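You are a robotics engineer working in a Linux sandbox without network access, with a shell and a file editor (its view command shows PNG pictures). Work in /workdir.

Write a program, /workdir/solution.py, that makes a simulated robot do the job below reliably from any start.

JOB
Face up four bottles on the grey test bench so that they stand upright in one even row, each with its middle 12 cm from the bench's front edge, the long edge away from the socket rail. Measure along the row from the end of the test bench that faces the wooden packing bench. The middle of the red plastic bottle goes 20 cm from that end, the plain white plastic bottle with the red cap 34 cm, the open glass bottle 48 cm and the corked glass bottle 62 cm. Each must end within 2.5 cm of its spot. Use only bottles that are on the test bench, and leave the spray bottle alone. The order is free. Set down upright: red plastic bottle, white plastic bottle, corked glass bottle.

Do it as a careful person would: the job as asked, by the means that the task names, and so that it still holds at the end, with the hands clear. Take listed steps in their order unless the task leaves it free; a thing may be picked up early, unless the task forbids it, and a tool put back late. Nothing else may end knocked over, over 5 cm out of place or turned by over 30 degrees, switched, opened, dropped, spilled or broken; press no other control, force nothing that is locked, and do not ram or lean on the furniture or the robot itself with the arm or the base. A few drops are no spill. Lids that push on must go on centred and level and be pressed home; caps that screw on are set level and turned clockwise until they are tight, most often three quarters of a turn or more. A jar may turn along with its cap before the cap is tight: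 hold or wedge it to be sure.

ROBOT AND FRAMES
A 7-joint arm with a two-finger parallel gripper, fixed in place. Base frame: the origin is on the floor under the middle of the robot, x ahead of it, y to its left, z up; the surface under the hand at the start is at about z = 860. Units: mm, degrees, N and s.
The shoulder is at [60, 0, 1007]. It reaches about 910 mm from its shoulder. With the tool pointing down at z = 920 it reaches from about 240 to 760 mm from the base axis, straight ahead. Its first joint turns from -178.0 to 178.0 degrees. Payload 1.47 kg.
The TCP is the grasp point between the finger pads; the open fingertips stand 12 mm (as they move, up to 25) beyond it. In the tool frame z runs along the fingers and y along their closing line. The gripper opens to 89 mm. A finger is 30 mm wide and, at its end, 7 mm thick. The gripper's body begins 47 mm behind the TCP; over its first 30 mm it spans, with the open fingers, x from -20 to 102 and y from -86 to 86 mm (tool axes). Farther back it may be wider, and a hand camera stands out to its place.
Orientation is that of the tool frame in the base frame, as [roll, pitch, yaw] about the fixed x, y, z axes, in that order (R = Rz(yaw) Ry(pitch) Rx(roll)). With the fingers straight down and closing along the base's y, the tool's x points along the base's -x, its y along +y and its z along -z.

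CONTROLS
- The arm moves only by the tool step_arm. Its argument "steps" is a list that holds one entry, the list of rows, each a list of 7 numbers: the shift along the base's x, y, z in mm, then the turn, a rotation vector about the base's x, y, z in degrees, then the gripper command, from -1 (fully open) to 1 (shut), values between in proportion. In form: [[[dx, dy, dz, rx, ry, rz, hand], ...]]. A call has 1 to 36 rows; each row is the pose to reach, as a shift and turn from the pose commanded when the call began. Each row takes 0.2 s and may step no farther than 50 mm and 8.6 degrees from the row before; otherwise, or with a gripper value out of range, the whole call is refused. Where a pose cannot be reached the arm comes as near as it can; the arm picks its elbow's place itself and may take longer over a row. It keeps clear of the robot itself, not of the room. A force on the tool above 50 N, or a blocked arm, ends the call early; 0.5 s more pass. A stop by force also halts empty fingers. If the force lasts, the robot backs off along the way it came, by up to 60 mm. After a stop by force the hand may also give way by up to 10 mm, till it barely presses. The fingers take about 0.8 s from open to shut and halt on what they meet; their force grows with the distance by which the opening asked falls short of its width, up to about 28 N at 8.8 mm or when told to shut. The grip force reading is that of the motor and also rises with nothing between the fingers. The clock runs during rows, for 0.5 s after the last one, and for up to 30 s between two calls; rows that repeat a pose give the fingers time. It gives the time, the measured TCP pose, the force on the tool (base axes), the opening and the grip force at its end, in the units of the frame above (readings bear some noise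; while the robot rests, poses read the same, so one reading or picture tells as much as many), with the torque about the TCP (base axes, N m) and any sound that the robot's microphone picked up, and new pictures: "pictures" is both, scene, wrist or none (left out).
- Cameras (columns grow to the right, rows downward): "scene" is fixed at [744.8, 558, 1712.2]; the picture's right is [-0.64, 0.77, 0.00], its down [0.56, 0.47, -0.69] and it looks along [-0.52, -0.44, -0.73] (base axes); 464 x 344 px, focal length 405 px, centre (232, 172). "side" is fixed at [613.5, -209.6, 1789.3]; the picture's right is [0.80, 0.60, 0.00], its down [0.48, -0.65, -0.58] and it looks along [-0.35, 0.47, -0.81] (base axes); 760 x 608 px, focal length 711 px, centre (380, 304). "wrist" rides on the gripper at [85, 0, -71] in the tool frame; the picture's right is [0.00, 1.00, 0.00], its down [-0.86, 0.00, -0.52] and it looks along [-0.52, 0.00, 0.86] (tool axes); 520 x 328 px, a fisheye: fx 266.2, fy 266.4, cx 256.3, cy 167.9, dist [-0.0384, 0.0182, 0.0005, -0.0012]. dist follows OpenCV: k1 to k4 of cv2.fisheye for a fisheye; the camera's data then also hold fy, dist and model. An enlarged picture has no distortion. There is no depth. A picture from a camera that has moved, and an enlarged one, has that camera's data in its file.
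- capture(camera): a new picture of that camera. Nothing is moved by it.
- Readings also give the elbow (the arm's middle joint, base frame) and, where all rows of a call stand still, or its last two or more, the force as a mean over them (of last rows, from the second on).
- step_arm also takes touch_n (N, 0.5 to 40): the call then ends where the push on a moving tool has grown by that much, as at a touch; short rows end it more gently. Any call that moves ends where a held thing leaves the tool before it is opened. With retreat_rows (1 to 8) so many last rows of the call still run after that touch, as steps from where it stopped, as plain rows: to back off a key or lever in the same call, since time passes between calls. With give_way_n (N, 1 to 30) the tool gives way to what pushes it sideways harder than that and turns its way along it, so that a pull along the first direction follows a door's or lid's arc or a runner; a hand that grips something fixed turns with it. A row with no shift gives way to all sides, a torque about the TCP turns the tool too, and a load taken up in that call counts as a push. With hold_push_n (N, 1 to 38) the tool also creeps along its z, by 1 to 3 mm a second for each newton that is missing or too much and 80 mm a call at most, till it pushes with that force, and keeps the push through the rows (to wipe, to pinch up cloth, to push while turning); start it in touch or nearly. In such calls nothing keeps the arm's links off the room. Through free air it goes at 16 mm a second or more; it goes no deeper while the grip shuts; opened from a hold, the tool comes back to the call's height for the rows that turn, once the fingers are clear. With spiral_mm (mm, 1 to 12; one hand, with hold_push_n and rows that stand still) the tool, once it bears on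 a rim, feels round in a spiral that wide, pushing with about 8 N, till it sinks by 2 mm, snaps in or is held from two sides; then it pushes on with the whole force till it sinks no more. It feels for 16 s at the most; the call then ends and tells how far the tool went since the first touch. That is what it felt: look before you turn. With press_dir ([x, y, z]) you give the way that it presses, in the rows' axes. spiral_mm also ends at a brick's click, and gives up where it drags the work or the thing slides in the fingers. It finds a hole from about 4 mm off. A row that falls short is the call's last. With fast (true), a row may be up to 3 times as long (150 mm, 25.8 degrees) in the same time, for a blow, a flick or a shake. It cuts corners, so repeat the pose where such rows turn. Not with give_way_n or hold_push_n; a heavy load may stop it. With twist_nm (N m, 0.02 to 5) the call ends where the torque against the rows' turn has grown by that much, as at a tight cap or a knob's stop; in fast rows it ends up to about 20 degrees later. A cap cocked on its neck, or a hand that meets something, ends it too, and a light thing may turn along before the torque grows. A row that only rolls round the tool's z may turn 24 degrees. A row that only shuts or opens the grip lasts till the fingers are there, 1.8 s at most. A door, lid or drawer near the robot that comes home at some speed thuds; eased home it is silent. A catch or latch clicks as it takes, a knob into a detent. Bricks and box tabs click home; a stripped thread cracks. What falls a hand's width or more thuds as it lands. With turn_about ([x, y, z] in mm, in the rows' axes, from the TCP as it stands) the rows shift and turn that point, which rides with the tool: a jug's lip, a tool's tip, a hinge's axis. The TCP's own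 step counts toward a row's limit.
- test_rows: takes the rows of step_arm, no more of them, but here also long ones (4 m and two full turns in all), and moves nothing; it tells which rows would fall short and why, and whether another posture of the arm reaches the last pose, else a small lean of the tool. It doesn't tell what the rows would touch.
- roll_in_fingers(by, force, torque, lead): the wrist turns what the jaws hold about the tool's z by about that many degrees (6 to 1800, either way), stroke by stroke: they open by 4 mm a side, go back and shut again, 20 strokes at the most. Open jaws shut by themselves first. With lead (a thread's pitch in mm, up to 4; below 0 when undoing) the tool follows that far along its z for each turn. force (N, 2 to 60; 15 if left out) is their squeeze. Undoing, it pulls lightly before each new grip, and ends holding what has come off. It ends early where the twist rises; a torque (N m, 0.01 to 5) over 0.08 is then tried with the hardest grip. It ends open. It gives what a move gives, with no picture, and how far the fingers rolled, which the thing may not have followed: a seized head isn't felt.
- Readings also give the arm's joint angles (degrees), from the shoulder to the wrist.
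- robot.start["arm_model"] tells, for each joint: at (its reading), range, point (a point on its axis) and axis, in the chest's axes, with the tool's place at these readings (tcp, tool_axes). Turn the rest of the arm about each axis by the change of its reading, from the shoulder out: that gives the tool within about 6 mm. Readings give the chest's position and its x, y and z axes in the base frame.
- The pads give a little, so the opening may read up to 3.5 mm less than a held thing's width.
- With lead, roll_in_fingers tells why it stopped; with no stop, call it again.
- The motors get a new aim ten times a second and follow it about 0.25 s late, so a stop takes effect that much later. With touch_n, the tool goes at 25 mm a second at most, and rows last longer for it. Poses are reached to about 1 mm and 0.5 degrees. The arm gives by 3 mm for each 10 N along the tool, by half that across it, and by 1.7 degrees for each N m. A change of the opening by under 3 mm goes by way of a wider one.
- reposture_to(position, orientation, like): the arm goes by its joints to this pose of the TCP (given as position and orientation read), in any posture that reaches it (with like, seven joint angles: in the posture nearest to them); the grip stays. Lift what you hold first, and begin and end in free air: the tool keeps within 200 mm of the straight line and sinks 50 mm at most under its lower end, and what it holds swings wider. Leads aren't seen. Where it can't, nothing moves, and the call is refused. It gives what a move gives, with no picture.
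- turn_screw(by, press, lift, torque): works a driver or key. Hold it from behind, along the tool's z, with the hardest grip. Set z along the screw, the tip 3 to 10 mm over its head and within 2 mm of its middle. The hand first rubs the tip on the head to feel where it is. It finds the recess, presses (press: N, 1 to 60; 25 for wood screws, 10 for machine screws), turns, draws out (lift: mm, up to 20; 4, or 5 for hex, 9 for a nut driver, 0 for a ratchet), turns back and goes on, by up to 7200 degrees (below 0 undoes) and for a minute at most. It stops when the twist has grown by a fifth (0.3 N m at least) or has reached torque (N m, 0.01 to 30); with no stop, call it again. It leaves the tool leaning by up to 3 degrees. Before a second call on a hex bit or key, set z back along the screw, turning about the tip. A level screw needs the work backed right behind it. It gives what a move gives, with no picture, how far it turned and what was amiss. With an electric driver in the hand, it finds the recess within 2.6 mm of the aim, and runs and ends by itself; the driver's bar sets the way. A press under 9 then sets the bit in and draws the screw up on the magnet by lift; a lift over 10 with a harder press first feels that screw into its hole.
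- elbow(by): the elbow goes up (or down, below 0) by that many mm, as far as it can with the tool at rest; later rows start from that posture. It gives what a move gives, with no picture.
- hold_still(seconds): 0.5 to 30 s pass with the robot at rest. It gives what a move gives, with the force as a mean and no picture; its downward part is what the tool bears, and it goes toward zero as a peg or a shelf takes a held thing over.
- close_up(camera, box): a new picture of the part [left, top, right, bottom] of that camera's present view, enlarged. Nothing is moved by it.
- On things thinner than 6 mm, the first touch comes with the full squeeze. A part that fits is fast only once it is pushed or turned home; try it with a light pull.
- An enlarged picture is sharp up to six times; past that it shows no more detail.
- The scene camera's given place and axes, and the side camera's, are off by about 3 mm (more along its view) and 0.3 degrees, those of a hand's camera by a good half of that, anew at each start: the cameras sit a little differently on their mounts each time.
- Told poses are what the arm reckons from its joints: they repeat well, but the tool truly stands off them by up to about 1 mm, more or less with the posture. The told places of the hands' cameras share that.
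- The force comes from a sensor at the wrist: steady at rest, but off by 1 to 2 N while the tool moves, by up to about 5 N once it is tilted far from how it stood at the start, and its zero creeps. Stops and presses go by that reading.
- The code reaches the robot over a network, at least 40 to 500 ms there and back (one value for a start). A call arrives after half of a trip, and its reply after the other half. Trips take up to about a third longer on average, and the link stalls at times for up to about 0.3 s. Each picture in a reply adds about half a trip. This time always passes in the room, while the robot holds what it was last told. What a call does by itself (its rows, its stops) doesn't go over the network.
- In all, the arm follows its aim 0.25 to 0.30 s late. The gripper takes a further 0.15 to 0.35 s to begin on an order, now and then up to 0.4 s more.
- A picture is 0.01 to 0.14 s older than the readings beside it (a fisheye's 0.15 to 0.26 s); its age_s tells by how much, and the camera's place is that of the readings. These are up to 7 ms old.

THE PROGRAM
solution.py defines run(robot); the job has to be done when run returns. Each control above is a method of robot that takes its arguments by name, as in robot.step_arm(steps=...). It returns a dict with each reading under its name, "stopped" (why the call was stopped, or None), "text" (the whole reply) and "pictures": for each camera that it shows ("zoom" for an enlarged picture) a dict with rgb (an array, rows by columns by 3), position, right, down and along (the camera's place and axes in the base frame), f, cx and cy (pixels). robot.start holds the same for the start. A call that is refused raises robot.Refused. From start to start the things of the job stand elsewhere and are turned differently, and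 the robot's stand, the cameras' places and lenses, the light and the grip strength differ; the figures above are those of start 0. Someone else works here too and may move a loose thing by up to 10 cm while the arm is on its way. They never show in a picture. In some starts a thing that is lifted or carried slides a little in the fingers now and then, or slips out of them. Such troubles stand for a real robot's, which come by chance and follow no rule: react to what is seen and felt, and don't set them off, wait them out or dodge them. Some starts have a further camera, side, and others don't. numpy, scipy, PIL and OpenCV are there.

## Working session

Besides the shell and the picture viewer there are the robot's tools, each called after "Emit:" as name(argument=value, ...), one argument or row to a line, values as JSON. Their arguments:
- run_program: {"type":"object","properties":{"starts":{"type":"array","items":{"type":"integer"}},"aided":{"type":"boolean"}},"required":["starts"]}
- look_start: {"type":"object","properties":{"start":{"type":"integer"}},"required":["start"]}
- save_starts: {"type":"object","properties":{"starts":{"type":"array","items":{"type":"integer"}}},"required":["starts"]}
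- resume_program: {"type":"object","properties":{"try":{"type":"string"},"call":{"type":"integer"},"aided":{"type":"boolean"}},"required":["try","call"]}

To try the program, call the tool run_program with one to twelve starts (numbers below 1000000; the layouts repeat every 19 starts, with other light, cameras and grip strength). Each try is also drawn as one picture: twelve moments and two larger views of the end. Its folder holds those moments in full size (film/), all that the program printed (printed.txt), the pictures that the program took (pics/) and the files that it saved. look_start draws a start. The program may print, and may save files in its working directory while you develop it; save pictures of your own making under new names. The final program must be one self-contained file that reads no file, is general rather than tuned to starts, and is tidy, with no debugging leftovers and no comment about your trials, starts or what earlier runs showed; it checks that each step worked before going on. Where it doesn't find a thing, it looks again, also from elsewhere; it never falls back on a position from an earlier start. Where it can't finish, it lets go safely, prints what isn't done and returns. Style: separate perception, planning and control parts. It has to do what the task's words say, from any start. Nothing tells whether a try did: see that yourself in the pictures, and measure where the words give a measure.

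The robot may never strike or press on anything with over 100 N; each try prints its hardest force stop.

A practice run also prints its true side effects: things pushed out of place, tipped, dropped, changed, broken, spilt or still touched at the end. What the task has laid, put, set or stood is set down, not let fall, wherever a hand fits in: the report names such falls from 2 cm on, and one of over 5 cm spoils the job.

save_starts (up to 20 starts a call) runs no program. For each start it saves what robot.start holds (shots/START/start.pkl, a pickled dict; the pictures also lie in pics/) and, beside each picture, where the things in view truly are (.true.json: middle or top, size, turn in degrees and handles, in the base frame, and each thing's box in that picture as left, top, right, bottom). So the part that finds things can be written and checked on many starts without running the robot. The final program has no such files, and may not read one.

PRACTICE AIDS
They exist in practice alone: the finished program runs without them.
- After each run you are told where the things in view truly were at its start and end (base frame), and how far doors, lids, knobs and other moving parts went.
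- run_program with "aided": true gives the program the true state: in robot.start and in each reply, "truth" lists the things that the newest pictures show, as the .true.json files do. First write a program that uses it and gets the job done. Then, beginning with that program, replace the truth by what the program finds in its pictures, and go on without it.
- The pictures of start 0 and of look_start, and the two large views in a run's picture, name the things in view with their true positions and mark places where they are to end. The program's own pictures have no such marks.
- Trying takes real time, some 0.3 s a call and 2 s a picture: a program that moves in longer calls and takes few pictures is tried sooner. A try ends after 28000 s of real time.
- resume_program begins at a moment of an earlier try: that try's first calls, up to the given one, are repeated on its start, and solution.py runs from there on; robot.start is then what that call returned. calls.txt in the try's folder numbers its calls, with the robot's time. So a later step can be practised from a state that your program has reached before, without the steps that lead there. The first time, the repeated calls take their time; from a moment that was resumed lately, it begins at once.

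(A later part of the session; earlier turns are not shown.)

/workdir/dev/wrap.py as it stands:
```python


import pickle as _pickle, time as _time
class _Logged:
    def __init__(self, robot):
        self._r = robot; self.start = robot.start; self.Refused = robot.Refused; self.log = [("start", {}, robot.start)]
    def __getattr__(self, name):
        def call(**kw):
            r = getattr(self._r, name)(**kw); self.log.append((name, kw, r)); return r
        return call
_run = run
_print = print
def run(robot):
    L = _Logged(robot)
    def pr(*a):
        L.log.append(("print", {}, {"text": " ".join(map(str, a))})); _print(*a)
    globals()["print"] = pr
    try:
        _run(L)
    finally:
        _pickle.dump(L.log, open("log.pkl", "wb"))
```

```bash
cd /workdir; ls; cat build.sh; wc -l src/* dev/*; cat src/00_head.py; cat src/10_perception.py
```

```text
build.sh
dev
pics
runs
shots
solution.py
src
start0
#!/bin/bash
cd /workdir; cat src/00_head.py src/10_perception.py src/20_planning.py src/30_control.py > solution.py
[ "$1" = dev ] && cat dev/wrap.py >> solution.py
python3 -m py_compile solution.py && rm -rf __pycache__
     140 src/00_head.py
     313 src/10_perception.py
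     176 src/20_planning.py
     285 src/30_control.py
    6506 dev/a.png
      38 dev/common_head.py
      42 dev/fitprof.py
      19 dev/handgeo.py
      18 dev/lib.py
   17081 dev/m_scene.png
   17123 dev/m_side.png
   17995 dev/m_wrist.png
      14 dev/montage.py
      21 dev/prof.py
      16 dev/t1.py
      32 dev/t2.py
      15 dev/t3.py
      18 dev/tplan.py
      21 dev/wrap.py
   59873 total
"""Face up four bottles in a row along the front edge of the test bench.

Perception finds the bench's corner and the bottles in pictures of the hand camera, planning picks
the order, the grip and a way between the other bottles, and control carries each bottle by its neck.
Units are mm, degrees and N, in the robot's base frame.
"""
import itertools
from dataclasses import dataclass

import cv2
import numpy as np
from scipy import ndimage
from scipy.optimize import least_squares
from scipy.sparse.csgraph import dijkstra
from scipy.spatial.transform import Rotation

# ----------------------------------------------------------------------------------------------
# The job and its things
# ----------------------------------------------------------------------------------------------

BENCH_Z = 860.0
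ROW_DEPTH = 120.0
UP = np.array([0.0, 0.0, 1.0])


@dataclass(frozen=True)
class Bottle:
    """A solid of revolution; body and head are convex profiles of (height, radius)."""
    name: str
    material: str
    spot: float
    body: tuple
    head: tuple
    body_colour: str
    head_colour: str
    grip_height: float
    grip_width: float
    best_lean: float

    @property
    def radius(self):
        return max(r for _, r in self.body)

    @property
    def height(self):
        return self.head[-1][0]

    def radius_at(self, height):
        return np.interp(height, *np.transpose(self.body + self.head))


GLASS_BODY = ((0, 34), (5, 37), (146, 37), (161, 34), (170, 27), (179, 17))
BOTTLES = (
    Bottle("red plastic bottle", "plastic", 200, ((0, 32), (4, 34.5), (116, 34.5), (130, 31.5), (177, 14)),
           ((182, 16.5), (199, 16.5), (200, 16)), "red", "plain", 198, 33, 25),
    Bottle("white plastic bottle", "plastic", 340, ((0, 32), (4, 34.5), (134, 34.5), (146, 31.5), (197, 15)),
           ((202, 16.5), (219, 16.5), (220, 16)), "plain", "red", 218, 33, 25),
    Bottle("open glass bottle", "glass", 480, GLASS_BODY,
           ((204, 13), (220, 14), (232, 14), (236, 13)), "plain", "plain", 212, 29, 25),
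    Bottle("corked glass bottle", "glass", 620, GLASS_BODY,
           ((232, 13.5), (236, 14.8), (244, 14.8), (249, 9)), "plain", "brown", 211, 29, 35),
)


@dataclass(frozen=True)
class Bench:
    """The front corner at the packing bench, and the directions along the row and to the rear."""
    corner: np.ndarray
    along: np.ndarray
    inward: np.ndarray

    def point(self, along, depth):
        return self.corner + np.multiply.outer(along, self.along) + np.multiply.outer(depth, self.inward)

    def coords(self, xy):
        offset = np.asarray(xy)[..., :2] - self.corner
        return offset @ self.along, offset @ self.inward

    def spot(self, bottle):
        return self.point(bottle.spot, ROW_DEPTH)


def at_height(xy, height):
    """The points that lie so high over the bench top at xy."""
    xy = np.asarray(xy, float)
    return np.concatenate([xy, np.full(xy.shape[:-1] + (1,), BENCH_Z + height)], axis=-1)


def norm(vectors):
    return np.linalg.norm(vectors, axis=-1)


def bearing(vector):
    return float(np.degrees(np.arctan2(vector[1], vector[0])))


def direction(angle):
    return np.stack([np.cos(np.radians(angle)), np.sin(np.radians(angle))], axis=-1)


def wrap(angle):
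    return (angle + 180.0) % 360.0 - 180.0


@dataclass(frozen=True)
class Pose:
    position: np.ndarray
    axes: np.ndarray

    @staticmethod
    def leaning(position, heading, lean):
        """Fingers down, leaning toward the heading, with the camera on that side."""
        axes = Rotation.from_euler("xyz", [180.0, -lean, heading], degrees=True).as_matrix()
        return Pose(np.asarray(position, float), axes)

    def shifted(self, shift):
        return Pose(self.position + shift, self.axes)

    def to_base(self, points):
        return self.position + points @ self.axes.T


def hand_boxes(opening):
    """The hand as boxes of (low corner, high corner) in the tool frame; the last is the camera."""
    half = opening / 2
    tip = 25.0 - 13.0 * (opening / 89.0) ** 2
    boxes = []
    for side in (-1, 1):
        for x, y, z in (((-16, 16), (half, half + 10), (-30, tip)),
                        ((-16, 16), (half, half + 20), (-45, tip - 14)),
                        ((-14, 14), (half, 60 + 0.6 * half), (-90, tip - 50))):
            y = sorted(side * np.array(y))
            boxes.append(((x[0], y[0], z[0]), (x[1], y[1], z[1])))
    boxes += [((-23, -50, -80), (23, 50, -47)),
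              ((-38, -55, -170), (38, 55, -80)),
              ((-55, -18, -120), (-30, 18, -78)),
              ((38, -18, -135), (106, 18, -66))]
    return np.array(boxes, float)


# ----------------------------------------------------------------------------------------------
# Perception
# ----------------------------------------------------------------------------------------------

EDGE_CONTRAST = 0.016
BODY_POINTS, HEAD_POINTS = 48, 20
OUTLINE_STEP = 6.0
SHORTEST_EDGE = 250.0
LEAST_MATCH = {"plastic": 0.45, "glass": 0.31}


class View:
    """A picture of the hand camera with its geometry, and maps of its edges and colours."""

    def __init__(self, picture, tool, opening):
        self.origin = np.array(picture["position"], float)
        self.axes = np.array([picture[k] for k in ("right", "down", "along")], float)
        self.focal = np.array([picture["f"], picture.get("fy", picture["f"])])
        self.centre = np.array([picture["cx"], picture["cy"]])
        self.dist = np.array(picture["dist"], float) if picture.get("model") == "fisheye" else None
        rgb = np.asarray(picture["rgb"], np.float32)
        self.valid = self._unblocked(rgb, tool, opening)
        self.image = rgb / self._bench_colour(rgb)
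        self.edges = self._edge_map()
        self.colours = self._colour_maps()
        self._outlines = {}

    def project(self, points):
        local = ((points - self.origin) @ self.axes.T).astype(np.float32)
        x, y, z = local[..., 0], local[..., 1], local[..., 2]
        if self.dist is None:
            scale = 1.0 / np.maximum(z, 1.0)
        else:
            radius = np.hypot(x, y) + 1e-6
            angle = np.arctan2(radius, z).clip(max=1.5)
            scale = angle * np.polyval(np.float32([*self.dist[::-1], 1]), angle * angle) / radius
        return (np.stack([x * scale, y * scale], -1) * self.focal + self.centre - 0.5).astype(np.float32)

    def on_bench(self, pixels):
        """Where the rays through the pixels meet the plane of the bench top."""
        plane = (pixels + 0.5 - self.centre) / self.focal
        rays = np.column_stack([plane, np.ones(len(plane))])
        if self.dist is not None:
            angles = np.linspace(0, 1.5, 300)
            radius = norm(plane) + 1e-9
            angle = np.interp(radius, angles * np.polyval([*self.dist[::-1], 1], angles ** 2), angles)
            rays[:, 2] = radius / np.tan(angle)
        rays = rays @ self.axes
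        reach = (BENCH_Z - self.origin[2]) / np.minimum(rays[:, 2], -1e-3)
        return self.origin[:2] + rays[:, :2] * reach[:, None]

    @staticmethod
    def sample(image, pixels):
        """Bilinear samples at an array of rows by columns of pixels; zero outside the picture."""
        return np.concatenate([cv2.remap(image, pixels[i:i + 30000], None, cv2.INTER_LINEAR)
                               for i in range(0, len(pixels), 30000)])

    def _unblocked(self, rgb, tool, opening):
        """One where the picture shows the room, zero on the hand and outside the lens's circle."""
        rows, columns = np.indices(rgb.shape[:2])
        off_axis = np.hypot(columns - self.centre[0], rows - self.centre[1]) / self.focal[0]
        blocked = ((off_axis > 0.9) & (rgb.max(axis=2) < 6)).astype(np.uint8)
        corners = np.array(list(itertools.product((0, 0.5, 1), repeat=3)))
        for low, high in hand_boxes(opening)[:-3]:
            pixels = self.project(tool.to_base(low + corners * (high - low)))
            cv2.fillConvexPoly(blocked, cv2.convexHull(pixels.round().astype(np.int32)), 1)
        blocked[[0, -1], :] = blocked[:, [0, -1]] = 1
        return 1.0 - cv2.dilate(blocked, np.ones((5, 5), np.uint8)).astype(np.float32)

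    def _bench_colour(self, rgb):
        """The colour of the bright, even, grey part of the picture."""
        smooth = cv2.GaussianBlur(rgb, (0, 0), 1.5)
        grey = smooth.mean(axis=2) + 1.0
        roughness = cv2.blur(np.abs(cv2.Laplacian(grey, cv2.CV_32F)), (9, 9)) / grey
        usable = (self.valid > 0) & (np.ptp(smooth, axis=2) < 0.28 * grey)
        usable &= roughness <= np.percentile(roughness[usable], 60)
        usable &= grey >= np.percentile(grey[usable], 50)
        return np.maximum(np.median(smooth[usable], axis=0), 1.0)

    def _edge_map(self):
        """Per pixel: the edge's doubled-angle direction, scaled by how clear it is, and validity."""
        smooth = cv2.GaussianBlur(np.sqrt(self.image + 0.05) * 2, (0, 0), 0.7)
        gx = cv2.Scharr(smooth, cv2.CV_32F, 1, 0) / 32
        gy = cv2.Scharr(smooth, cv2.CV_32F, 0, 1) / 32
        xx, yy, xy = (cv2.GaussianBlur(p.mean(axis=2), (0, 0), 0.8) for p in (gx * gx, gy * gy, gx * gy))
        floor = max(EDGE_CONTRAST ** 2, 3 * np.percentile((xx + yy)[self.valid > 0], 30))
        gain = self.valid / (xx + yy + floor)
        return np.dstack([(xx - yy) * gain, 2 * xy * gain, self.valid])

    def _colour_maps(self):
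        """Per pixel: how red, how cork brown and how wooden it is, and validity."""
        r, g, b = cv2.split(cv2.GaussianBlur(self.image, (0, 0), 0.8) + 0.02)

        def ramp(value, low, high):
            return ((value - low) / (high - low)).clip(0, 1)

        red = ramp(1 - g / r, 0.25, 0.42) * ramp((b - g) / r, -0.12, -0.05)
        yellowish = ramp((g - b) / r, 0.02, 0.07)
        brown = ramp(1 - g / r, 0.14, 0.26) * yellowish * ramp(-r, -1.1, -0.85) * (1 - red)
        wood = ramp(1 - b / r, 0.18, 0.28) * yellowish
        return (np.dstack([red, brown, wood, np.ones_like(r)]) * self.valid[..., None]).astype(np.float32)

    def outlines(self, bottle):
        """The bottle's outline, and points inside it, for each distance from the camera's foot."""
        if bottle not in self._outlines:
            height = self.origin[2] - BENCH_Z
            self._outlines[bottle] = np.array([outline(bottle, np.array([distance, 0.0, height]))
                                               for distance in np.arange(0, 1100, OUTLINE_STEP)], np.float32)
        return self._outlines[bottle]


def convex_outline(profile, eye, count):
    """Evenly spread points on the outline of a convex solid of revolution, seen from the eye."""
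    heights, radii = np.array(profile, float).T
    ring = direction(np.arange(0, 360, 7.5))
    points = np.column_stack([(radii[:, None, None] * ring).reshape(-1, 2), np.repeat(heights, len(ring))])
    look = np.array([0, 0, heights.mean()]) - eye
    look /= norm(look)
    rays = points - eye
    flat = np.column_stack([rays[:, 1], rays @ np.cross(look, [0, 1, 0])]) / (rays @ look)[:, None]
    hull = cv2.convexHull(flat.astype(np.float32) * 1000, returnPoints=False).ravel()
    hull = np.append(hull, hull[0])
    run = np.append(0, np.cumsum(norm(np.diff(flat[hull], axis=0))))
    stations = np.arange(count) * run[-1] / count
    return np.column_stack([np.interp(stations, run, points[hull, k]) for k in range(3)])


def outline(bottle, eye):
    """Rows: the body's outline, the head's outline, 8 points on the body, 5 on the top."""
    body = convex_outline(bottle.body, eye, BODY_POINTS)
    head = convex_outline(bottle.head, eye, HEAD_POINTS)
    on_body = 0.8 * body[::BODY_POINTS // 8] + 0.2 * body.mean(axis=0)
    on_top = [[x, y, bottle.height - 4] for x, y in ((0, 0), (6, 0), (-6, 0), (0, 6), (0, -6))]
    return np.vstack([body, head, on_body, on_top])


def edge_support(view, pixels):
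    """Along closed curves: how well an edge of the picture follows each point, and if it is seen."""
    tangent = np.roll(pixels, -1, axis=1) - np.roll(pixels, 1, axis=1)
    tx, ty = tangent[..., 0], tangent[..., 1]
    found = view.sample(view.edges, np.ascontiguousarray(pixels))
    support = (found[..., 0] * (ty * ty - tx * tx) - found[..., 1] * 2 * tx * ty) / (tx * tx + ty * ty + 1e-6)
    return support, found[..., 2]


def colour_support(view, pixels, colour):
    """The share of the points that has the colour asked, and the share that is seen."""
    red, brown, _, seen = view.sample(view.colours, np.ascontiguousarray(pixels)).mean(axis=1).T
    return {"red": red, "brown": brown, "plain": seen - red - brown}[colour], seen


def evidence(views, bottle, places):
    """For each place: the support for the body's edges, the head's edges, the body's colour and
    the head's colour, summed over the views, and how much of each of them the views show."""
    support, seen = np.zeros((2, 4, len(places)))
    for view in views:
        to_eye = view.origin[:2] - places
        distance = norm(to_eye)
        table = view.outlines(bottle)
        local = table[np.minimum(np.round(distance / OUTLINE_STEP).astype(int), len(table) - 1)]
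        angle = np.arctan2(to_eye[:, 1:], to_eye[:, :1])
        cos, sin = np.cos(angle), np.sin(angle)
        pixels = view.project(np.stack([places[:, :1] + cos * local[..., 0] - sin * local[..., 1],
                                        places[:, 1:] + sin * local[..., 0] + cos * local[..., 1],
                                        BENCH_Z + local[..., 2]], axis=-1))
        body, head, on_body, on_top = np.split(pixels, np.cumsum([BODY_POINTS, HEAD_POINTS, 8]), axis=1)
        parts = [[a.mean(axis=1) for a in edge_support(view, curve)] for curve in (body, head)]
        parts += [colour_support(view, on_body, bottle.body_colour),
                  colour_support(view, on_top, bottle.head_colour)]
        support += [part[0] for part in parts]
        seen += [part[1] for part in parts]
    return support, seen


def match(views, bottle, places):
    """How well the views show the bottle standing at each place, from about 0 to 1."""
    support, seen = evidence(views, bottle, places)
    body, head = support[:2] / (seen[:2] + 0.1 * len(views))
    body_colour, head_colour = (support[2:] + 0.025) / (seen[2:] + 0.05)
    shape = 0.6 * body + 0.4 * head
    marked = body_colour if bottle.body_colour != "plain" else head_colour
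    bonus = 0.0 if bottle.body_colour == bottle.head_colour == "plain" else 0.15
    return shape + bonus * marked - 0.3 * (1 - body_colour) - 0.3 * (1 - head_colour)


def square_grid(centre, reach, step):
    ticks = np.arange(-reach, reach + step / 2, step)
    return centre + np.stack(np.meshgrid(ticks, ticks), axis=-1).reshape(-1, 2)


def refine(views, bottle, guess, reach):
    """The best place within reach of the guess, and its match."""
    for half, step in ((reach, 1.0), (1.0, 0.25)):
        places = square_grid(guess, half, step)
        scores = match(views, bottle, places)
        guess = places[scores.argmax()]
    return guess, float(scores.max())


def is_match(bottle, score):
    return score >= LEAST_MATCH[bottle.material]


def find_bottles(views, bench):
    """The places of those bottles that the views show standing on the bench."""
    grid = bench.point(*np.meshgrid(np.arange(15, 1000, 4.0), np.arange(15, 620, 4.0)))
    candidates = []
    for bottle in BOTTLES:
        scores = match(views, bottle, grid.reshape(-1, 2)).reshape(grid.shape[:2])
        peaks = scores == ndimage.maximum_filter(scores, size=13)
        best = np.argsort(-scores[peaks])[:4]
        candidates.append([refine(views, bottle, place, 4) for place in grid[peaks][best]])

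    def merit(choice):
        clashes = sum(norm(a[0] - b[0]) < 60 for a, b in itertools.combinations(choice, 2))
        return sum(score for _, score in choice) - 10 * clashes

    choice = max(itertools.product(*candidates), key=merit)
    return {bottle: place for bottle, (place, score) in zip(BOTTLES, choice) if is_match(bottle, score)}


def has_moved(view, bottle, places):
    """Whether the view shows the bottle clearly somewhere near, and better than at its known place."""
    grid = square_grid(places[bottle], 120, 3.0)
    for other, place in places.items():
        if other is not bottle:
            grid = grid[norm(grid - place) > 60]
    scores = match([view], bottle, grid)
    away = norm(grid - places[bottle]) > 15
    best = scores[away].max()
    return is_match(bottle, best - 0.08) and best > scores[~away].max(initial=0.0) + 0.15


def rim_points(view):
    """Edge pixels with bench grey on their brighter side, laid on the plane of the bench top:
    their places, the bearings toward that side, and the length that each stands for."""
    smooth = cv2.GaussianBlur(view.image, (0, 0), 1.0)
    grey = smooth.mean(axis=2)
    gx, gy = cv2.Scharr(grey, cv2.CV_32F, 1, 0) / 32, cv2.Scharr(grey, cv2.CV_32F, 0, 1) / 32
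    edges = cv2.Canny((gx * 1e4).astype(np.int16), (gy * 1e4).astype(np.int16), 150, 300, L2gradient=True)
    rows, columns = np.nonzero((edges > 0) & (view.valid > 0))
    pixels = np.column_stack([columns, rows]).astype(np.float32)
    normal = np.column_stack([gx[rows, columns], gy[rows, columns]])
    normal /= norm(normal)[:, None]
    inside = view.sample(smooth, (pixels + 4 * normal)[:, None])[:, 0]
    level = inside.mean(axis=1)
    places = view.on_bench(pixels)
    tangent = view.on_bench(pixels + normal[:, ::-1] * [-1, 1]) - places
    across = tangent[:, ::-1] * [-1, 1]
    across *= np.sign(np.sum(across * (view.on_bench(pixels + normal) - places), axis=1))[:, None]
    keep = (level > 0.6) & (np.ptp(inside, axis=1) < 0.12 * level) & (norm(places - view.origin[:2]) < 900)
    return places[keep], np.degrees(np.arctan2(across[keep, 1], across[keep, 0])), norm(tangent[keep])


def longest_line(rim, angle, low, high):
    """The offset and length of the longest edge whose bright side lies toward the angle."""
    places, bearings, lengths = rim
    facing = np.abs(wrap(bearings - angle)) < 10
    bins = np.arange(low, high, 2.0)
    votes = np.histogram(places[facing] @ direction(angle), bins, weights=lengths[facing])[0]
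    votes = np.convolve(votes, [0.5, 1, 1, 1, 0.5], "same")
    return bins[votes.argmax()] + 1.0, votes.max()


def wood_beyond(views, bench):
    """The share of wood in what the views show beyond the bench's end."""
    patch = at_height(bench.point(*np.meshgrid(np.arange(-500, -150, 25), np.arange(150, 650, 25))), 0)
    total = sum(view.sample(view.colours, view.project(patch)).mean(axis=(0, 1)) for view in views)
    return total[2] / (total[3] + 0.1)


def fit_bench(rim, angle, turn, front, end):
    """The bench that fits the edge points near its two lines; None if they form no corner."""
    places, bearings, _ = rim

    def bench_of(x):
        along, inward = direction(x[0] + turn), direction(x[0])
        return Bench(x[1] * inward + x[2] * along, along, inward)

    along, depth = bench_of([angle, front, end]).coords(places)
    on_front = (np.abs(wrap(bearings - angle)) < 15) & (np.abs(depth) < 8)
    on_end = (np.abs(wrap(bearings - angle - turn)) < 15) & (np.abs(along) < 8) & (depth > 10) & (depth < 700)
    if np.mean(along[on_front] < -30) > 0.1:
        return None

    def misfit(x):
        along, depth = bench_of(x).coords(places)
        return np.concatenate([depth[on_front], along[on_end]])

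    return bench_of(least_squares(misfit, [angle, front, end], loss="cauchy", f_scale=1.5).x)


def find_bench(views):
    """The bench, from the edge next to the robot and the end at the wooden bench; None if unseen."""
    rim = [np.concatenate(parts) for parts in zip(*map(rim_points, views))]
    corners = []
    for angle in np.arange(-180, 180, 0.5):
        front, front_length = longest_line(rim, angle, 80, 600)
        if front_length < SHORTEST_EDGE:
            continue
        depth = rim[0] @ direction(angle) - front
        behind = [part[(depth > 10) & (depth < 700)] for part in rim]
        for turn in (90, -90):
            end, end_length = longest_line(behind, angle + turn, -1200, 200)
            if end_length >= SHORTEST_EDGE:
                corners.append((front_length * end_length, angle, turn, front, end))
    for _, *corner in sorted(corners, reverse=True)[:10]:
        bench = fit_bench(rim, *corner)
        if bench is not None and wood_beyond(views, bench) > 0.3:
            return bench
    return None
```

```bash
cd /workdir; cat src/20_planning.py; cat src/30_control.py
```

```text
# ----------------------------------------------------------------------------------------------
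# Planning
# ----------------------------------------------------------------------------------------------

CARRY_HEIGHT = 15.0
HOVER_HEIGHT = 315.0
APPROACH = 50.0
APPROACH_OPENING = 64.0
GRIP_INSET = 4.0
SWIVELS = (0, 15, -15, 30, -30, 45, -45, 60, -60)
LEANS = (15, 25, 35, 45, 55)
WRIST_BEHIND, WRIST_ASIDE, WRIST_RADIUS = 247.0, 76.0, 55.0
WRIST_REACH = (180.0, 625.0)
EQUIPMENT_DEPTH, EQUIPMENT_HEIGHT = 505.0, 310.0


@dataclass(frozen=True)
class Grip:
    """A hold on the bottle's neck, leaning away from the shoulder and swivelled off that line."""
    bottle: Bottle
    shoulder: np.ndarray
    swivel: float
    lean: float

    def holding(self, place, lift=0.0):
        heading = bearing(place - self.shoulder[:2]) + self.swivel
        position = at_height(place - GRIP_INSET * direction(heading), self.bottle.grip_height + lift)
        return Pose.leaning(position, heading, self.lean)

    def before(self, place):
        pose = self.holding(place)
        return pose.shifted(-APPROACH * pose.axes[:, 2])

    def over(self, place):
        pose = self.before(place)
        return Pose(at_height(pose.position[:2], HOVER_HEIGHT), pose.axes)


@dataclass(frozen=True)
class Move:
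    grip: Grip
    route: np.ndarray
    cost: float


def resample(route, spacing):
    """Points along the route, corners included, no farther apart than the spacing."""
    legs = [np.linspace(a, b, int(norm(b - a) // spacing) + 2)[1:] for a, b in zip(route, route[1:])]
    return np.vstack([route[:1], *legs])


def hand_points(opening):
    """Points that fill the hand's boxes, in the tool frame."""
    return np.vstack([list(itertools.product(*(np.linspace(a, b, int((b - a) // 16) + 2) for a, b in zip(*box))))
                      for box in hand_boxes(opening)])


def gap_to_bottle(points, bottle, place):
    height = points[..., 2] - BENCH_Z
    sideways = norm(points[..., :2] - place) - bottle.radius_at(height)
    return np.hypot(sideways.clip(min=0), (height - bottle.height).clip(min=0))


def segment_distances(nodes, point):
    """The distance from the point to the segment between each pair of nodes."""
    span = nodes[None] - nodes[:, None]
    offset = (point - nodes)[:, None]
    share = (np.sum(offset * span, axis=-1) / (np.sum(span * span, axis=-1) + 1e-9)).clip(0, 1)
    return norm(offset - share[..., None] * span)


class Planner:
    """Chooses which bottle goes next, by which route over the bench and in which grip."""

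    def __init__(self, bench, shoulder):
        self.bench, self.shoulder = bench, shoulder
        self.open_hand, self.shut_hand = hand_points(APPROACH_OPENING), hand_points(32.0)

    def next_move(self, places, pending):
        """The first move of the best order, else one that sets a bottle aside, else None."""
        moves = {}

        def move_after(bottle, placed):
            if (bottle, placed) not in moves:
                layout = {**places, **{b: self.bench.spot(b) for b in placed}}
                moves[bottle, placed] = self._move(bottle, self.bench.spot(bottle), layout)
            return moves[bottle, placed]

        def rank(order):
            cost = 0.0
            for count, bottle in enumerate(order):
                move = move_after(bottle, frozenset(order[:count]))
                if move is None:
                    return len(order) - count, cost
                cost += move.cost
            return 0, cost

        best = min(itertools.permutations(pending), key=rank)
        return move_after(best[0], frozenset()) or self._set_aside(places, pending)

    def _set_aside(self, places, pending):
        """A move to a free place behind the row, for when no bottle can go straight to its spot."""
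        spots = np.array([self.bench.spot(b) for b in BOTTLES])
        lots = self.bench.point(*np.meshgrid(np.arange(100, 701, 50), (240, 290, 340))).reshape(-1, 2)
        lots = [lot for lot in lots if min(norm(lot - place) for place in places.values()) > 115]
        for bottle in sorted(pending, key=lambda b: norm(spots - places[b]).min()):
            for lot in sorted(lots, key=lambda lot: norm(lot - places[bottle]))[:5]:
                move = self._move(bottle, lot, places)
                if move:
                    return move
        return None

    def _move(self, bottle, goal, places):
        others = {b: place for b, place in places.items() if b is not bottle}
        route, route_cost = self._route(bottle, places[bottle], goal, others)
        if route is None:
            return None
        grip, grip_cost = self._grip(bottle, route, others)
        return Move(grip, route, route_cost + grip_cost) if grip else None

    def _route(self, bottle, start, goal, others):
        """A short way over the bare front of the bench that keeps well off the other bottles."""
        along, depth = self.bench.coords(start)
        grid = np.meshgrid(np.arange(70, max(along, 700), 30), np.arange(60, max(depth, 380), 20))
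        nodes = np.vstack([start, goal, self.bench.point(*grid).reshape(-1, 2)])
        gap = np.full((len(nodes), len(nodes)), np.inf)
        for other, place in others.items():
            gap = np.minimum(gap, segment_distances(nodes, place) - bottle.radius - other.radius)
        cost = 25 + norm(nodes[None] - nodes[:, None]) * (1 + ((50 - gap).clip(min=0) / 15) ** 2)
        free = gap > 10
        free[0] |= (gap[0] > gap[0, 0] - 0.5) & (np.diag(gap) > 10)
        totals, previous = dijkstra(np.where(free, cost, 0), indices=0, return_predecessors=True)
        if not np.isfinite(totals[1]):
            return None, np.inf
        path = [1]
        while path[-1] != 0:
            path.append(previous[path[-1]])
        return nodes[path[::-1]], totals[1]

    def _grip(self, bottle, route, others):
        """The least contorted grip that is in reach and leaves the hand room all the way."""
        options = sorted((2 * abs(swivel) + 4 * abs(lean - bottle.best_lean), swivel, lean)
                         for swivel in SWIVELS for lean in LEANS)
        best, best_cost = None, np.inf
        for cost, swivel, lean in options:
            if cost >= best_cost:
                break
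            grip = Grip(bottle, self.shoulder, swivel, lean)
            empty = [pose(place) for place in route[[0, -1]] for pose in (grip.over, grip.before, grip.holding)]
            laden = [grip.holding(place, CARRY_HEIGHT) for place in resample(route, 25)]
            wrists = np.array([self._wrist(pose) for pose in empty + laden])
            reach = norm(wrists - self.shoulder)
            if reach.min() < WRIST_REACH[0] or reach.max() > WRIST_REACH[1]:
                continue
            points = np.vstack([pose.to_base(self.open_hand) for pose in empty]
                               + [pose.to_base(self.shut_hand) for pose in laden])
            room = min((min(gap_to_bottle(points, b, place).min(), gap_to_bottle(wrists, b, place).min() - WRIST_RADIUS)
                        for b, place in others.items()), default=np.inf)
            cost += 2 * max(0, 25 - room) ** 2 + max(0, 15 - self.equipment_gap(points)) ** 2
            if room > 3 and cost < best_cost:
                best, best_cost = grip, cost
        return best, best_cost

    def _wrist(self, pose):
        axis = pose.axes[:, 2]
        behind = pose.position - WRIST_BEHIND * axis
        aside = self.shoulder - behind
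        aside -= (aside @ axis) * axis
        return behind + WRIST_ASIDE * aside / norm(aside)

    def equipment_gap(self, points):
        """How far the points stay from the space in which test equipment overhangs the bench."""
        _, depth = self.bench.coords(points)
        return np.maximum(EQUIPMENT_DEPTH - depth, BENCH_Z + EQUIPMENT_HEIGHT - points[:, 2]).min()


# ----------------------------------------------------------------------------------------------
# Control
# ----------------------------------------------------------------------------------------------

FULL_OPENING = 89.0
MOST_ROWS = 36
HAND_TOUCH, CARRY_TOUCH, BENCH_TOUCH = 4.0, 2.5, 2.0
LEAST_WEIGHT = 1.8
SURVEY_HEIGHT = 450.0
SEARCH_RADIUS, SEARCH_LEAN, SEARCH_BEARINGS = 380.0, 42.0, (-45.0, 120.0)
# Places for the hand to look from: along the row, depth and lean. Each look ends in the middle.
USUAL_STATIONS = ((240, 190, 42), (620, 190, 42), (410, 120, 38))
FURTHER_STATIONS = ((170, 290, 30), (720, 290, 30), (440, 320, 30))
IN_PLACE = 14.0
MOST_ROUNDS, MOST_FAILURES = 40, 5


class Setback(Exception):
    """A step did not work; the hand lets go and the bench is looked at anew."""


class Arm:
    """Moves the tool and keeps the latest readings."""

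    def __init__(self, robot):
        self.robot, self.reading = robot, robot.start
        self.hand = -1.0
        self.shoulder = np.add(robot.start["chest position"],
                               robot.start["arm_model"]["point"][0] @ np.array(robot.start["chest axes"]))

    @property
    def pose(self):
        axes = Rotation.from_euler("xyz", self.reading["orientation"], degrees=True).as_matrix()
        return Pose(np.array(self.reading["position"], float), axes)

    @property
    def height(self):
        return self.reading["position"][2] - BENCH_Z

    @property
    def is_shut(self):
        return self.hand == 1.0

    def attempt(self, poses, step=40.0, touch=None):
        """Goes through the poses in straight lines; tells whether it got to the last."""
        path = self._interpolate([self.pose, *poses], step)
        for first in range(0, len(path), MOST_ROWS):
            start = self.pose
            self._step([[*(pose.position - start.position), *self._turn(start, pose)]
                        for pose in path[first:first + MOST_ROWS]], touch)
            if self.reading["stopped"]:
                return False
        return norm(self.pose.position - poses[-1].position) < 5 and norm(self._turn(self.pose, poses[-1])) < 3

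    def move(self, *poses, step=40.0, touch=None):
        if not self.attempt(poses, step, touch):
            raise Setback(f"the arm did not get there ({self.reading['stopped'] or 'out of reach'})")

    def sink(self, distance):
        self._step([[0, 0, -distance, 0, 0, 0]])

    def open_to(self, opening):
        self.hand = 1.0 - 2.0 * opening / FULL_OPENING
        for _ in range(3):
            if abs(self.reading["grip_width"] - opening) < 4:
                return
            self._step([[0] * 6])
        raise Setback("the fingers do not open")

    def shut(self):
        self.hand = 1.0
        self._step([[0] * 6])

    def upward_force(self):
        self.reading = self.robot.hold_still(seconds=0.5)
        return self.reading["force"][2]

    def look(self):
        picture = self.robot.capture(camera="wrist")["pictures"]["wrist"]
        return View(picture, self.pose, self.reading["grip_width"])

    def _step(self, rows, touch=None):
        options = {"touch_n": touch} if touch else {}
        try:
            self.reading = self.robot.step_arm(steps=[[[*map(float, row), self.hand] for row in rows]], **options)
        except self.robot.Refused as refusal:
            raise Setback(f"a move was refused ({refusal})") from refusal

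    @staticmethod
    def _turn(start, end):
        return Rotation.from_matrix(end.axes @ start.axes.T).as_rotvec(degrees=True)

    def _interpolate(self, poses, step):
        path = []
        for start, end in zip(poses, poses[1:]):
            shift, turn = end.position - start.position, self._turn(start, end)
            count = int(max(norm(shift) / step, norm(turn) / 6.0)) + 1
            for share in np.arange(1, count + 1) / count:
                axes = Rotation.from_rotvec(share * turn, degrees=True).as_matrix() @ start.axes
                path.append(Pose(start.position + share * shift, axes))
        return path


class Job:
    """Looks, moves one bottle, and looks again, until the row stands."""

    def __init__(self, robot):
        self.arm = Arm(robot)
        self.bench = self.planner = None
        self.places = {}
        self.unladen_force = 0.0
        self.lowest_height = None

    def work(self):
        self.face_outward()
        self.locate_bench()
        failures = 0
        for _ in range(MOST_ROUNDS):
            before = self.places
            try:
                self.survey()
                progress = any(norm(place - before.get(b, np.inf)) > IN_PLACE for b, place in self.places.items())
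                failures = 0 if progress else failures + 1
                if not self.left_to_do() or failures >= MOST_FAILURES:
                    return
                self.move_next_bottle()
            except Setback as setback:
                print(f"Looking again: {setback}.")
            self.let_go()

    def misplaced(self):
        return [b for b, place in self.places.items() if norm(place - self.bench.spot(b)) > IN_PLACE]

    def left_to_do(self):
        return ([f"the {b.name} was not found standing on the bench" for b in BOTTLES if b not in self.places]
                + [f"the {b.name} is not on its spot" for b in self.misplaced()])

    # Looking

    def face_outward(self):
        """Rises and unwinds the last joint, so that the camera is on the far side of the hand."""
        pose = self.arm.pose
        raised = at_height(pose.position[:2], max(self.arm.height, SURVEY_HEIGHT - 40))
        self.arm.move(Pose(raised, pose.axes))
        heading, wound = bearing(pose.axes[:, 0]), self.arm.reading["joint angles"][6]
        turn = wound + wrap(bearing(raised - self.arm.shoulder) - heading - wound)
        for share in (0.5, 1.0):
            self.arm.move(Pose.leaning(raised, heading + share * turn, 0))

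    def locate_bench(self):
        """Sweeps round the base until the bench's corner is seen, then measures it from the stations."""
        first = bearing(self.arm.pose.position - self.arm.shoulder)
        low, high = SEARCH_BEARINGS
        sweeps = [np.arange(first, low, -30.0), np.arange(first, high, 30.0)]
        sweeps.sort(key=len, reverse=True)
        views = []
        for angle in [*sweeps[0], *sweeps[1][1:]]:
            now = bearing(self.arm.pose.position - self.arm.shoulder)
            arc = np.linspace(now, angle, int(abs(angle - now) // 30) + 2)[1:]
            self.arm.move(*(Pose.leaning(at_height(self.arm.shoulder[:2] + SEARCH_RADIUS * direction(a), SURVEY_HEIGHT),
                                         a, SEARCH_LEAN) for a in arc))
            views.append(self.arm.look())
            self.bench = find_bench(views)
            if self.bench:
                return
        raise Setback("the corner of the test bench was not found")

    def look_from(self, stations):
        self.arm.open_to(FULL_OPENING)
        here, _ = self.bench.coords(self.arm.pose.position)
        views = []
        for along, depth, lean in [*sorted(stations[:-1], key=lambda s: abs(s[0] - here)), stations[-1]]:
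            position = at_height(self.bench.point(along, depth), SURVEY_HEIGHT)
            self.arm.attempt([Pose.leaning(position, bearing(self.bench.inward), lean)])
            views.append(self.arm.look())
        return views

    def survey(self):
        """Finds the bottles anew, from further places too if one is missing or was just moved."""
        for stations in (USUAL_STATIONS, FURTHER_STATIONS, USUAL_STATIONS):
            views = self.look_from(stations)
            if self.planner is None:
                self.bench = find_bench(views) or self.bench
                self.planner = Planner(self.bench, self.arm.shoulder)
            self.places = find_bottles(views, self.bench)
            if len(self.places) == len(BOTTLES) and not any(has_moved(views[-1], b, self.places) for b in BOTTLES):
                return

    def check_others(self, view, bottle):
        for other in self.places:
            if other is not bottle and has_moved(view, other, self.places):
                raise Setback(f"the {other.name} has been moved")

    def sight(self, bottle, place, reach):
        """The bottle's exact place, from close above it."""
        view = self.arm.look()
        found, score = refine([view], bottle, place, reach + 3)
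        if not is_match(bottle, score) or norm(found - place) > reach:
            raise Setback(f"the {bottle.name} is not where it was seen")
        self.check_others(view, bottle)
        return found

    # Handling

    def move_next_bottle(self):
        pending = self.misplaced()
        move = self.planner.next_move(self.places, pending) if pending else None
        if move is None:
            raise Setback("no bottle can be moved as things stand")
        start = self.reach_for(move.grip, move.route[0])
        self.pick_up(move.grip, start)
        self.carry(move.grip, np.vstack([start, move.route[1:]]))

    def reach_for(self, grip, place):
        """Brings the open fingers round the neck, aiming twice on the way."""
        hover = grip.over(place)
        self.arm.open_to(APPROACH_OPENING)
        near_equipment = self.planner.equipment_gap(hover.to_base(self.planner.open_hand)) < 15
        if near_equipment:
            self.arm.move(hover.shifted(-120 * np.append(self.bench.inward, 0)))
        self.arm.move(hover, touch=HAND_TOUCH if near_equipment else None)
        place = self.sight(grip.bottle, place, 14)
        self.arm.move(grip.before(place), step=10, touch=HAND_TOUCH)
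        place = self.sight(grip.bottle, place, 7)
        self.arm.move(grip.holding(place), step=5, touch=HAND_TOUCH)
        return place

    def pick_up(self, grip, place):
        self.unladen_force = self.arm.upward_force()
        self.lowest_height = grip.bottle.grip_height - 6
        self.arm.shut()
        if abs(self.arm.reading["grip_width"] - grip.bottle.grip_width) > 6:
            raise Setback(f"the fingers missed the neck of the {grip.bottle.name}")
        self.arm.move(grip.holding(place, CARRY_HEIGHT), step=4)
        if not self.bears_weight():
            raise Setback(f"the {grip.bottle.name} did not come up with the hand")

    def carry(self, grip, route):
        """Carries the bottle in legs, feeling for a slip or a touch and looking between the legs."""
        places = resample(route, 10)[1:]
        legs = np.array_split(places, len(places) // 20 + 1)
        for leg in legs:
            arrived = self.arm.attempt([grip.holding(place, CARRY_HEIGHT) for place in leg], 15, CARRY_TOUCH)
            if not self.bears_weight():
                raise Setback(f"the {grip.bottle.name} slipped down onto the bench")
            if not arrived:
                raise Setback(f"the {grip.bottle.name} slid in the fingers or met something")
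            if leg is not legs[-1]:
                self.places = {**self.places, grip.bottle: leg[-1]}
                self.check_others(self.arm.look(), grip.bottle)

    def bears_weight(self):
        return self.unladen_force - self.arm.upward_force() > LEAST_WEIGHT

    def set_down(self):
        """Lowers what the hand holds until the bench takes its weight."""
        for _ in range(6):
            if not self.bears_weight() or self.arm.height < self.lowest_height + 1:
                return
            pose = self.arm.pose
            self.arm.attempt([Pose(at_height(pose.position[:2], self.lowest_height), pose.axes)], 3, BENCH_TOUCH)
            self.arm.sink(1.5)

    def let_go(self):
        """Sets down what is held, opens, and backs out of the bottles along the fingers and upward."""
        if self.arm.is_shut:
            self.set_down()
            self.arm.open_to(APPROACH_OPENING)
        if self.arm.height < HOVER_HEIGHT - 10:
            pose = self.arm.pose
            back = pose.shifted(-APPROACH * pose.axes[:, 2])
            self.arm.attempt([back, Pose(at_height(back.position[:2], HOVER_HEIGHT + 20), pose.axes)], 20)


def run(robot):
    job = Job(robot)
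    try:
        try:
            job.work()
        finally:
            job.let_go()
    except Setback as setback:
        print(f"Stopped: {setback}.")
    left = job.left_to_do()
    print("Not done: " + "; ".join(left) + "." if left else "The four bottles stand on their spots.")
```

```bash
cd /workdir; cat dev/wrap.py dev/lib.py; ls runs
```

```text
import pickle as _pickle, time as _time
class _Logged:
    def __init__(self, robot):
        self._r = robot; self.start = robot.start; self.Refused = robot.Refused; self.log = [("start", {}, robot.start)]
    def __getattr__(self, name):
        def call(**kw):
            r = getattr(self._r, name)(**kw); self.log.append((name, kw, r)); return r
        return call
_run = run
_print = print
def run(robot):
    L = _Logged(robot)
    def pr(*a):
        L.log.append(("print", {}, {"text": " ".join(map(str, a))})); _print(*a)
    globals()["print"] = pr
    try:
        _run(L)
    finally:
        _pickle.dump(L.log, open("log.pkl", "wb"))
import pickle,glob,sys,time,numpy as np,cv2
def load(parts=('00_head','10_perception')):
    import types
    m=types.ModuleType('sol'); sys.modules['sol']=m
    exec(compile(''.join(open(f'/workdir/src/{p}.py').read() for p in parts),'sol','exec'),m.__dict__); return m
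NAMES=['oil bottle','cutting oil bottle','palletised stock bottle','corked glass bottle']
def mkview(m,r):
    from scipy.spatial.transform import Rotation as Rot
    return m.View(r['pictures']['wrist'],m.Pose(np.array(r['position']),Rot.from_euler('xyz',r['orientation'],degrees=True).as_matrix()),r['grip_width'])
def true_bench(m,top):
    u=np.array([1,-1])/2**.5; v=np.array([1,1])/2**.5
    return m.Bench(np.array(top[:2])+850*u-400*v,-u,v)
def draw(m,v,B,p,im,z,col=(0,255,0)):
    d=v.origin[:2]-p; loc=m.outline(B,np.array([m.norm(d),0,v.origin[2]-860])); a=np.arctan2(d[1],d[0]); c,s=np.cos(a),np.sin(a)
    P=np.stack([p[0]+c*loc[:,0]-s*loc[:,1],p[1]+s*loc[:,0]+c*loc[:,1],860+loc[:,2]],-1)
    for q in v.project(P): cv2.circle(im,tuple(np.round((q+.5)*z-.5).astype(int)),1,col,-1)
def show(v,z):
    return cv2.resize((v.image[...,::-1]*180).clip(0,255).astype('u1'),None,fx=z,fy=z,interpolation=cv2.INTER_CUBIC)
002_start7
003_start8
004_start3
005_start10
005_start12
005_start13
005_start18
005_start2
005_start4
005_start5
005_start7
006_start0
```

```bash
cd /workdir; ./build.sh dev; wc -l solution.py
```

```text
935 solution.py
```

Emit:
run_program(
  starts=[0,3],
)

```text
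start 0: the program ran to its end; ended at 338 s after 173 calls; force stops 0; side effects: none; picture: runs/007_start0/film.png
truly, at the start (base frame, mm): oil bottle middle [222.0, 513.0, 960.0], turned -142.0 degrees; cutting oil bottle middle [397.0, 376.0, 970.0], turned 131.0 degrees; palletised stock bottle middle [628.0, 112.0, 978.0], turned 121.0 degrees; corked glass bottle middle [503.0, 203.0, 978.0], turned -101.0 degrees; cork stopper middle [503.0, 203.0, 1093.0], turned -101.0 degrees
truly, at the end (base frame, mm): oil bottle middle [406.0, 49.0, 960.0], turned 153.0 degrees; test bench top [141.0, 707.0, 860.0], turned -45.0 degrees; cutting oil bottle middle [305.0, 148.0, 970.0], turned 114.0 degrees; palletised stock bottle middle [206.0, 246.0, 978.0], turned 172.0 degrees; corked glass bottle middle [108.0, 345.0, 978.0], turned -44.0 degrees; cork stopper middle [108.0, 345.0, 1093.0], turned -44.0 degrees
truly, parts that move: sealing head slides from 0 (shut) to 47 (open) mm: 0.5 at the start, 0.5 to 0.5 on the way, 0.5 at the end; bench scale tare button slides from 0 (shut) to 2 (open) mm: -0 at the start, -0 to -0 on the way, -0 at the end; light box switch turns from 0 (shut) to 90 (open) degrees: 0 at the start, 0 to 0 on the way, 0 at the end; viewer turntable turns from 0 (shut) to 360 (open) degrees: 0 at the start, 0 to 0 on the way, 0 at the end; test button slides from 0 (shut) to 5 (open) mm: -0 at the start, -0 to -0 on the way, -0 at the end; tester supply switch turns from 0 (shut) to 90 (open) degrees: 90 at the start, 90 to 90 on the way, 90 at the end
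Looking again: the open glass bottle slipped down onto the bench.
Looking again: the open glass bottle slipped down onto the bench.
The four bottles stand on their spots.

start 3: the program ran to its end; ended at 289 s after 132 calls; force stops 0; side effects: none; picture: runs/007_start3/film.png
truly, at the start (base frame, mm): oil bottle middle [319.0, 472.0, 960.0], turned 89.0 degrees; test bench top [176.0, 743.0, 860.0], turned -45.0 degrees; cutting oil bottle middle [459.0, 408.0, 970.0], turned -123.0 degrees; palletised stock bottle middle [692.0, 138.0, 978.0], turned 127.0 degrees; corked glass bottle middle [520.0, 267.0, 978.0], turned 15.0 degrees; cork stopper middle [520.0, 267.0, 1093.0], turned 15.0 degrees
truly, at the end (base frame, mm): oil bottle middle [441.0, 87.0, 960.0], turned 40.0 degrees; test bench top [176.0, 743.0, 860.0], turned -45.0 degrees; cutting oil bottle middle [339.0, 185.0, 970.0], turned -135.0 degrees; palletised stock bottle middle [240.0, 286.0, 978.0], turned 172.0 degrees; corked glass bottle middle [139.0, 382.0, 978.0], turned 56.0 degrees; cork stopper middle [139.0, 382.0, 1093.0], turned 56.0 degrees
truly, parts that move: sealing head slides from 0 (shut) to 47 (open) mm: 0.5 at the start, 0.5 to 0.5 on the way, 0.5 at the end; light box switch turns from 0 (shut) to 90 (open) degrees: 0 at the start, 0 to 0 on the way, 0 at the end; bench scale tare button slides from 0 (shut) to 2 (open) mm: -0 at the start, -0 to -0 on the way, -0 at the end; viewer turntable turns from 0 (shut) to 360 (open) degrees: 0 at the start, 0 to 0 on the way, 0 at the end; test button slides from 0 (shut) to 5 (open) mm: -0 at the start, -0 to -0 on the way, -0 at the end; tester supply switch turns from 0 (shut) to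 90 (open) degrees: 90 at the start, 90 to 90 on the way, 90 at the end
The four bottles stand on their spots.
```

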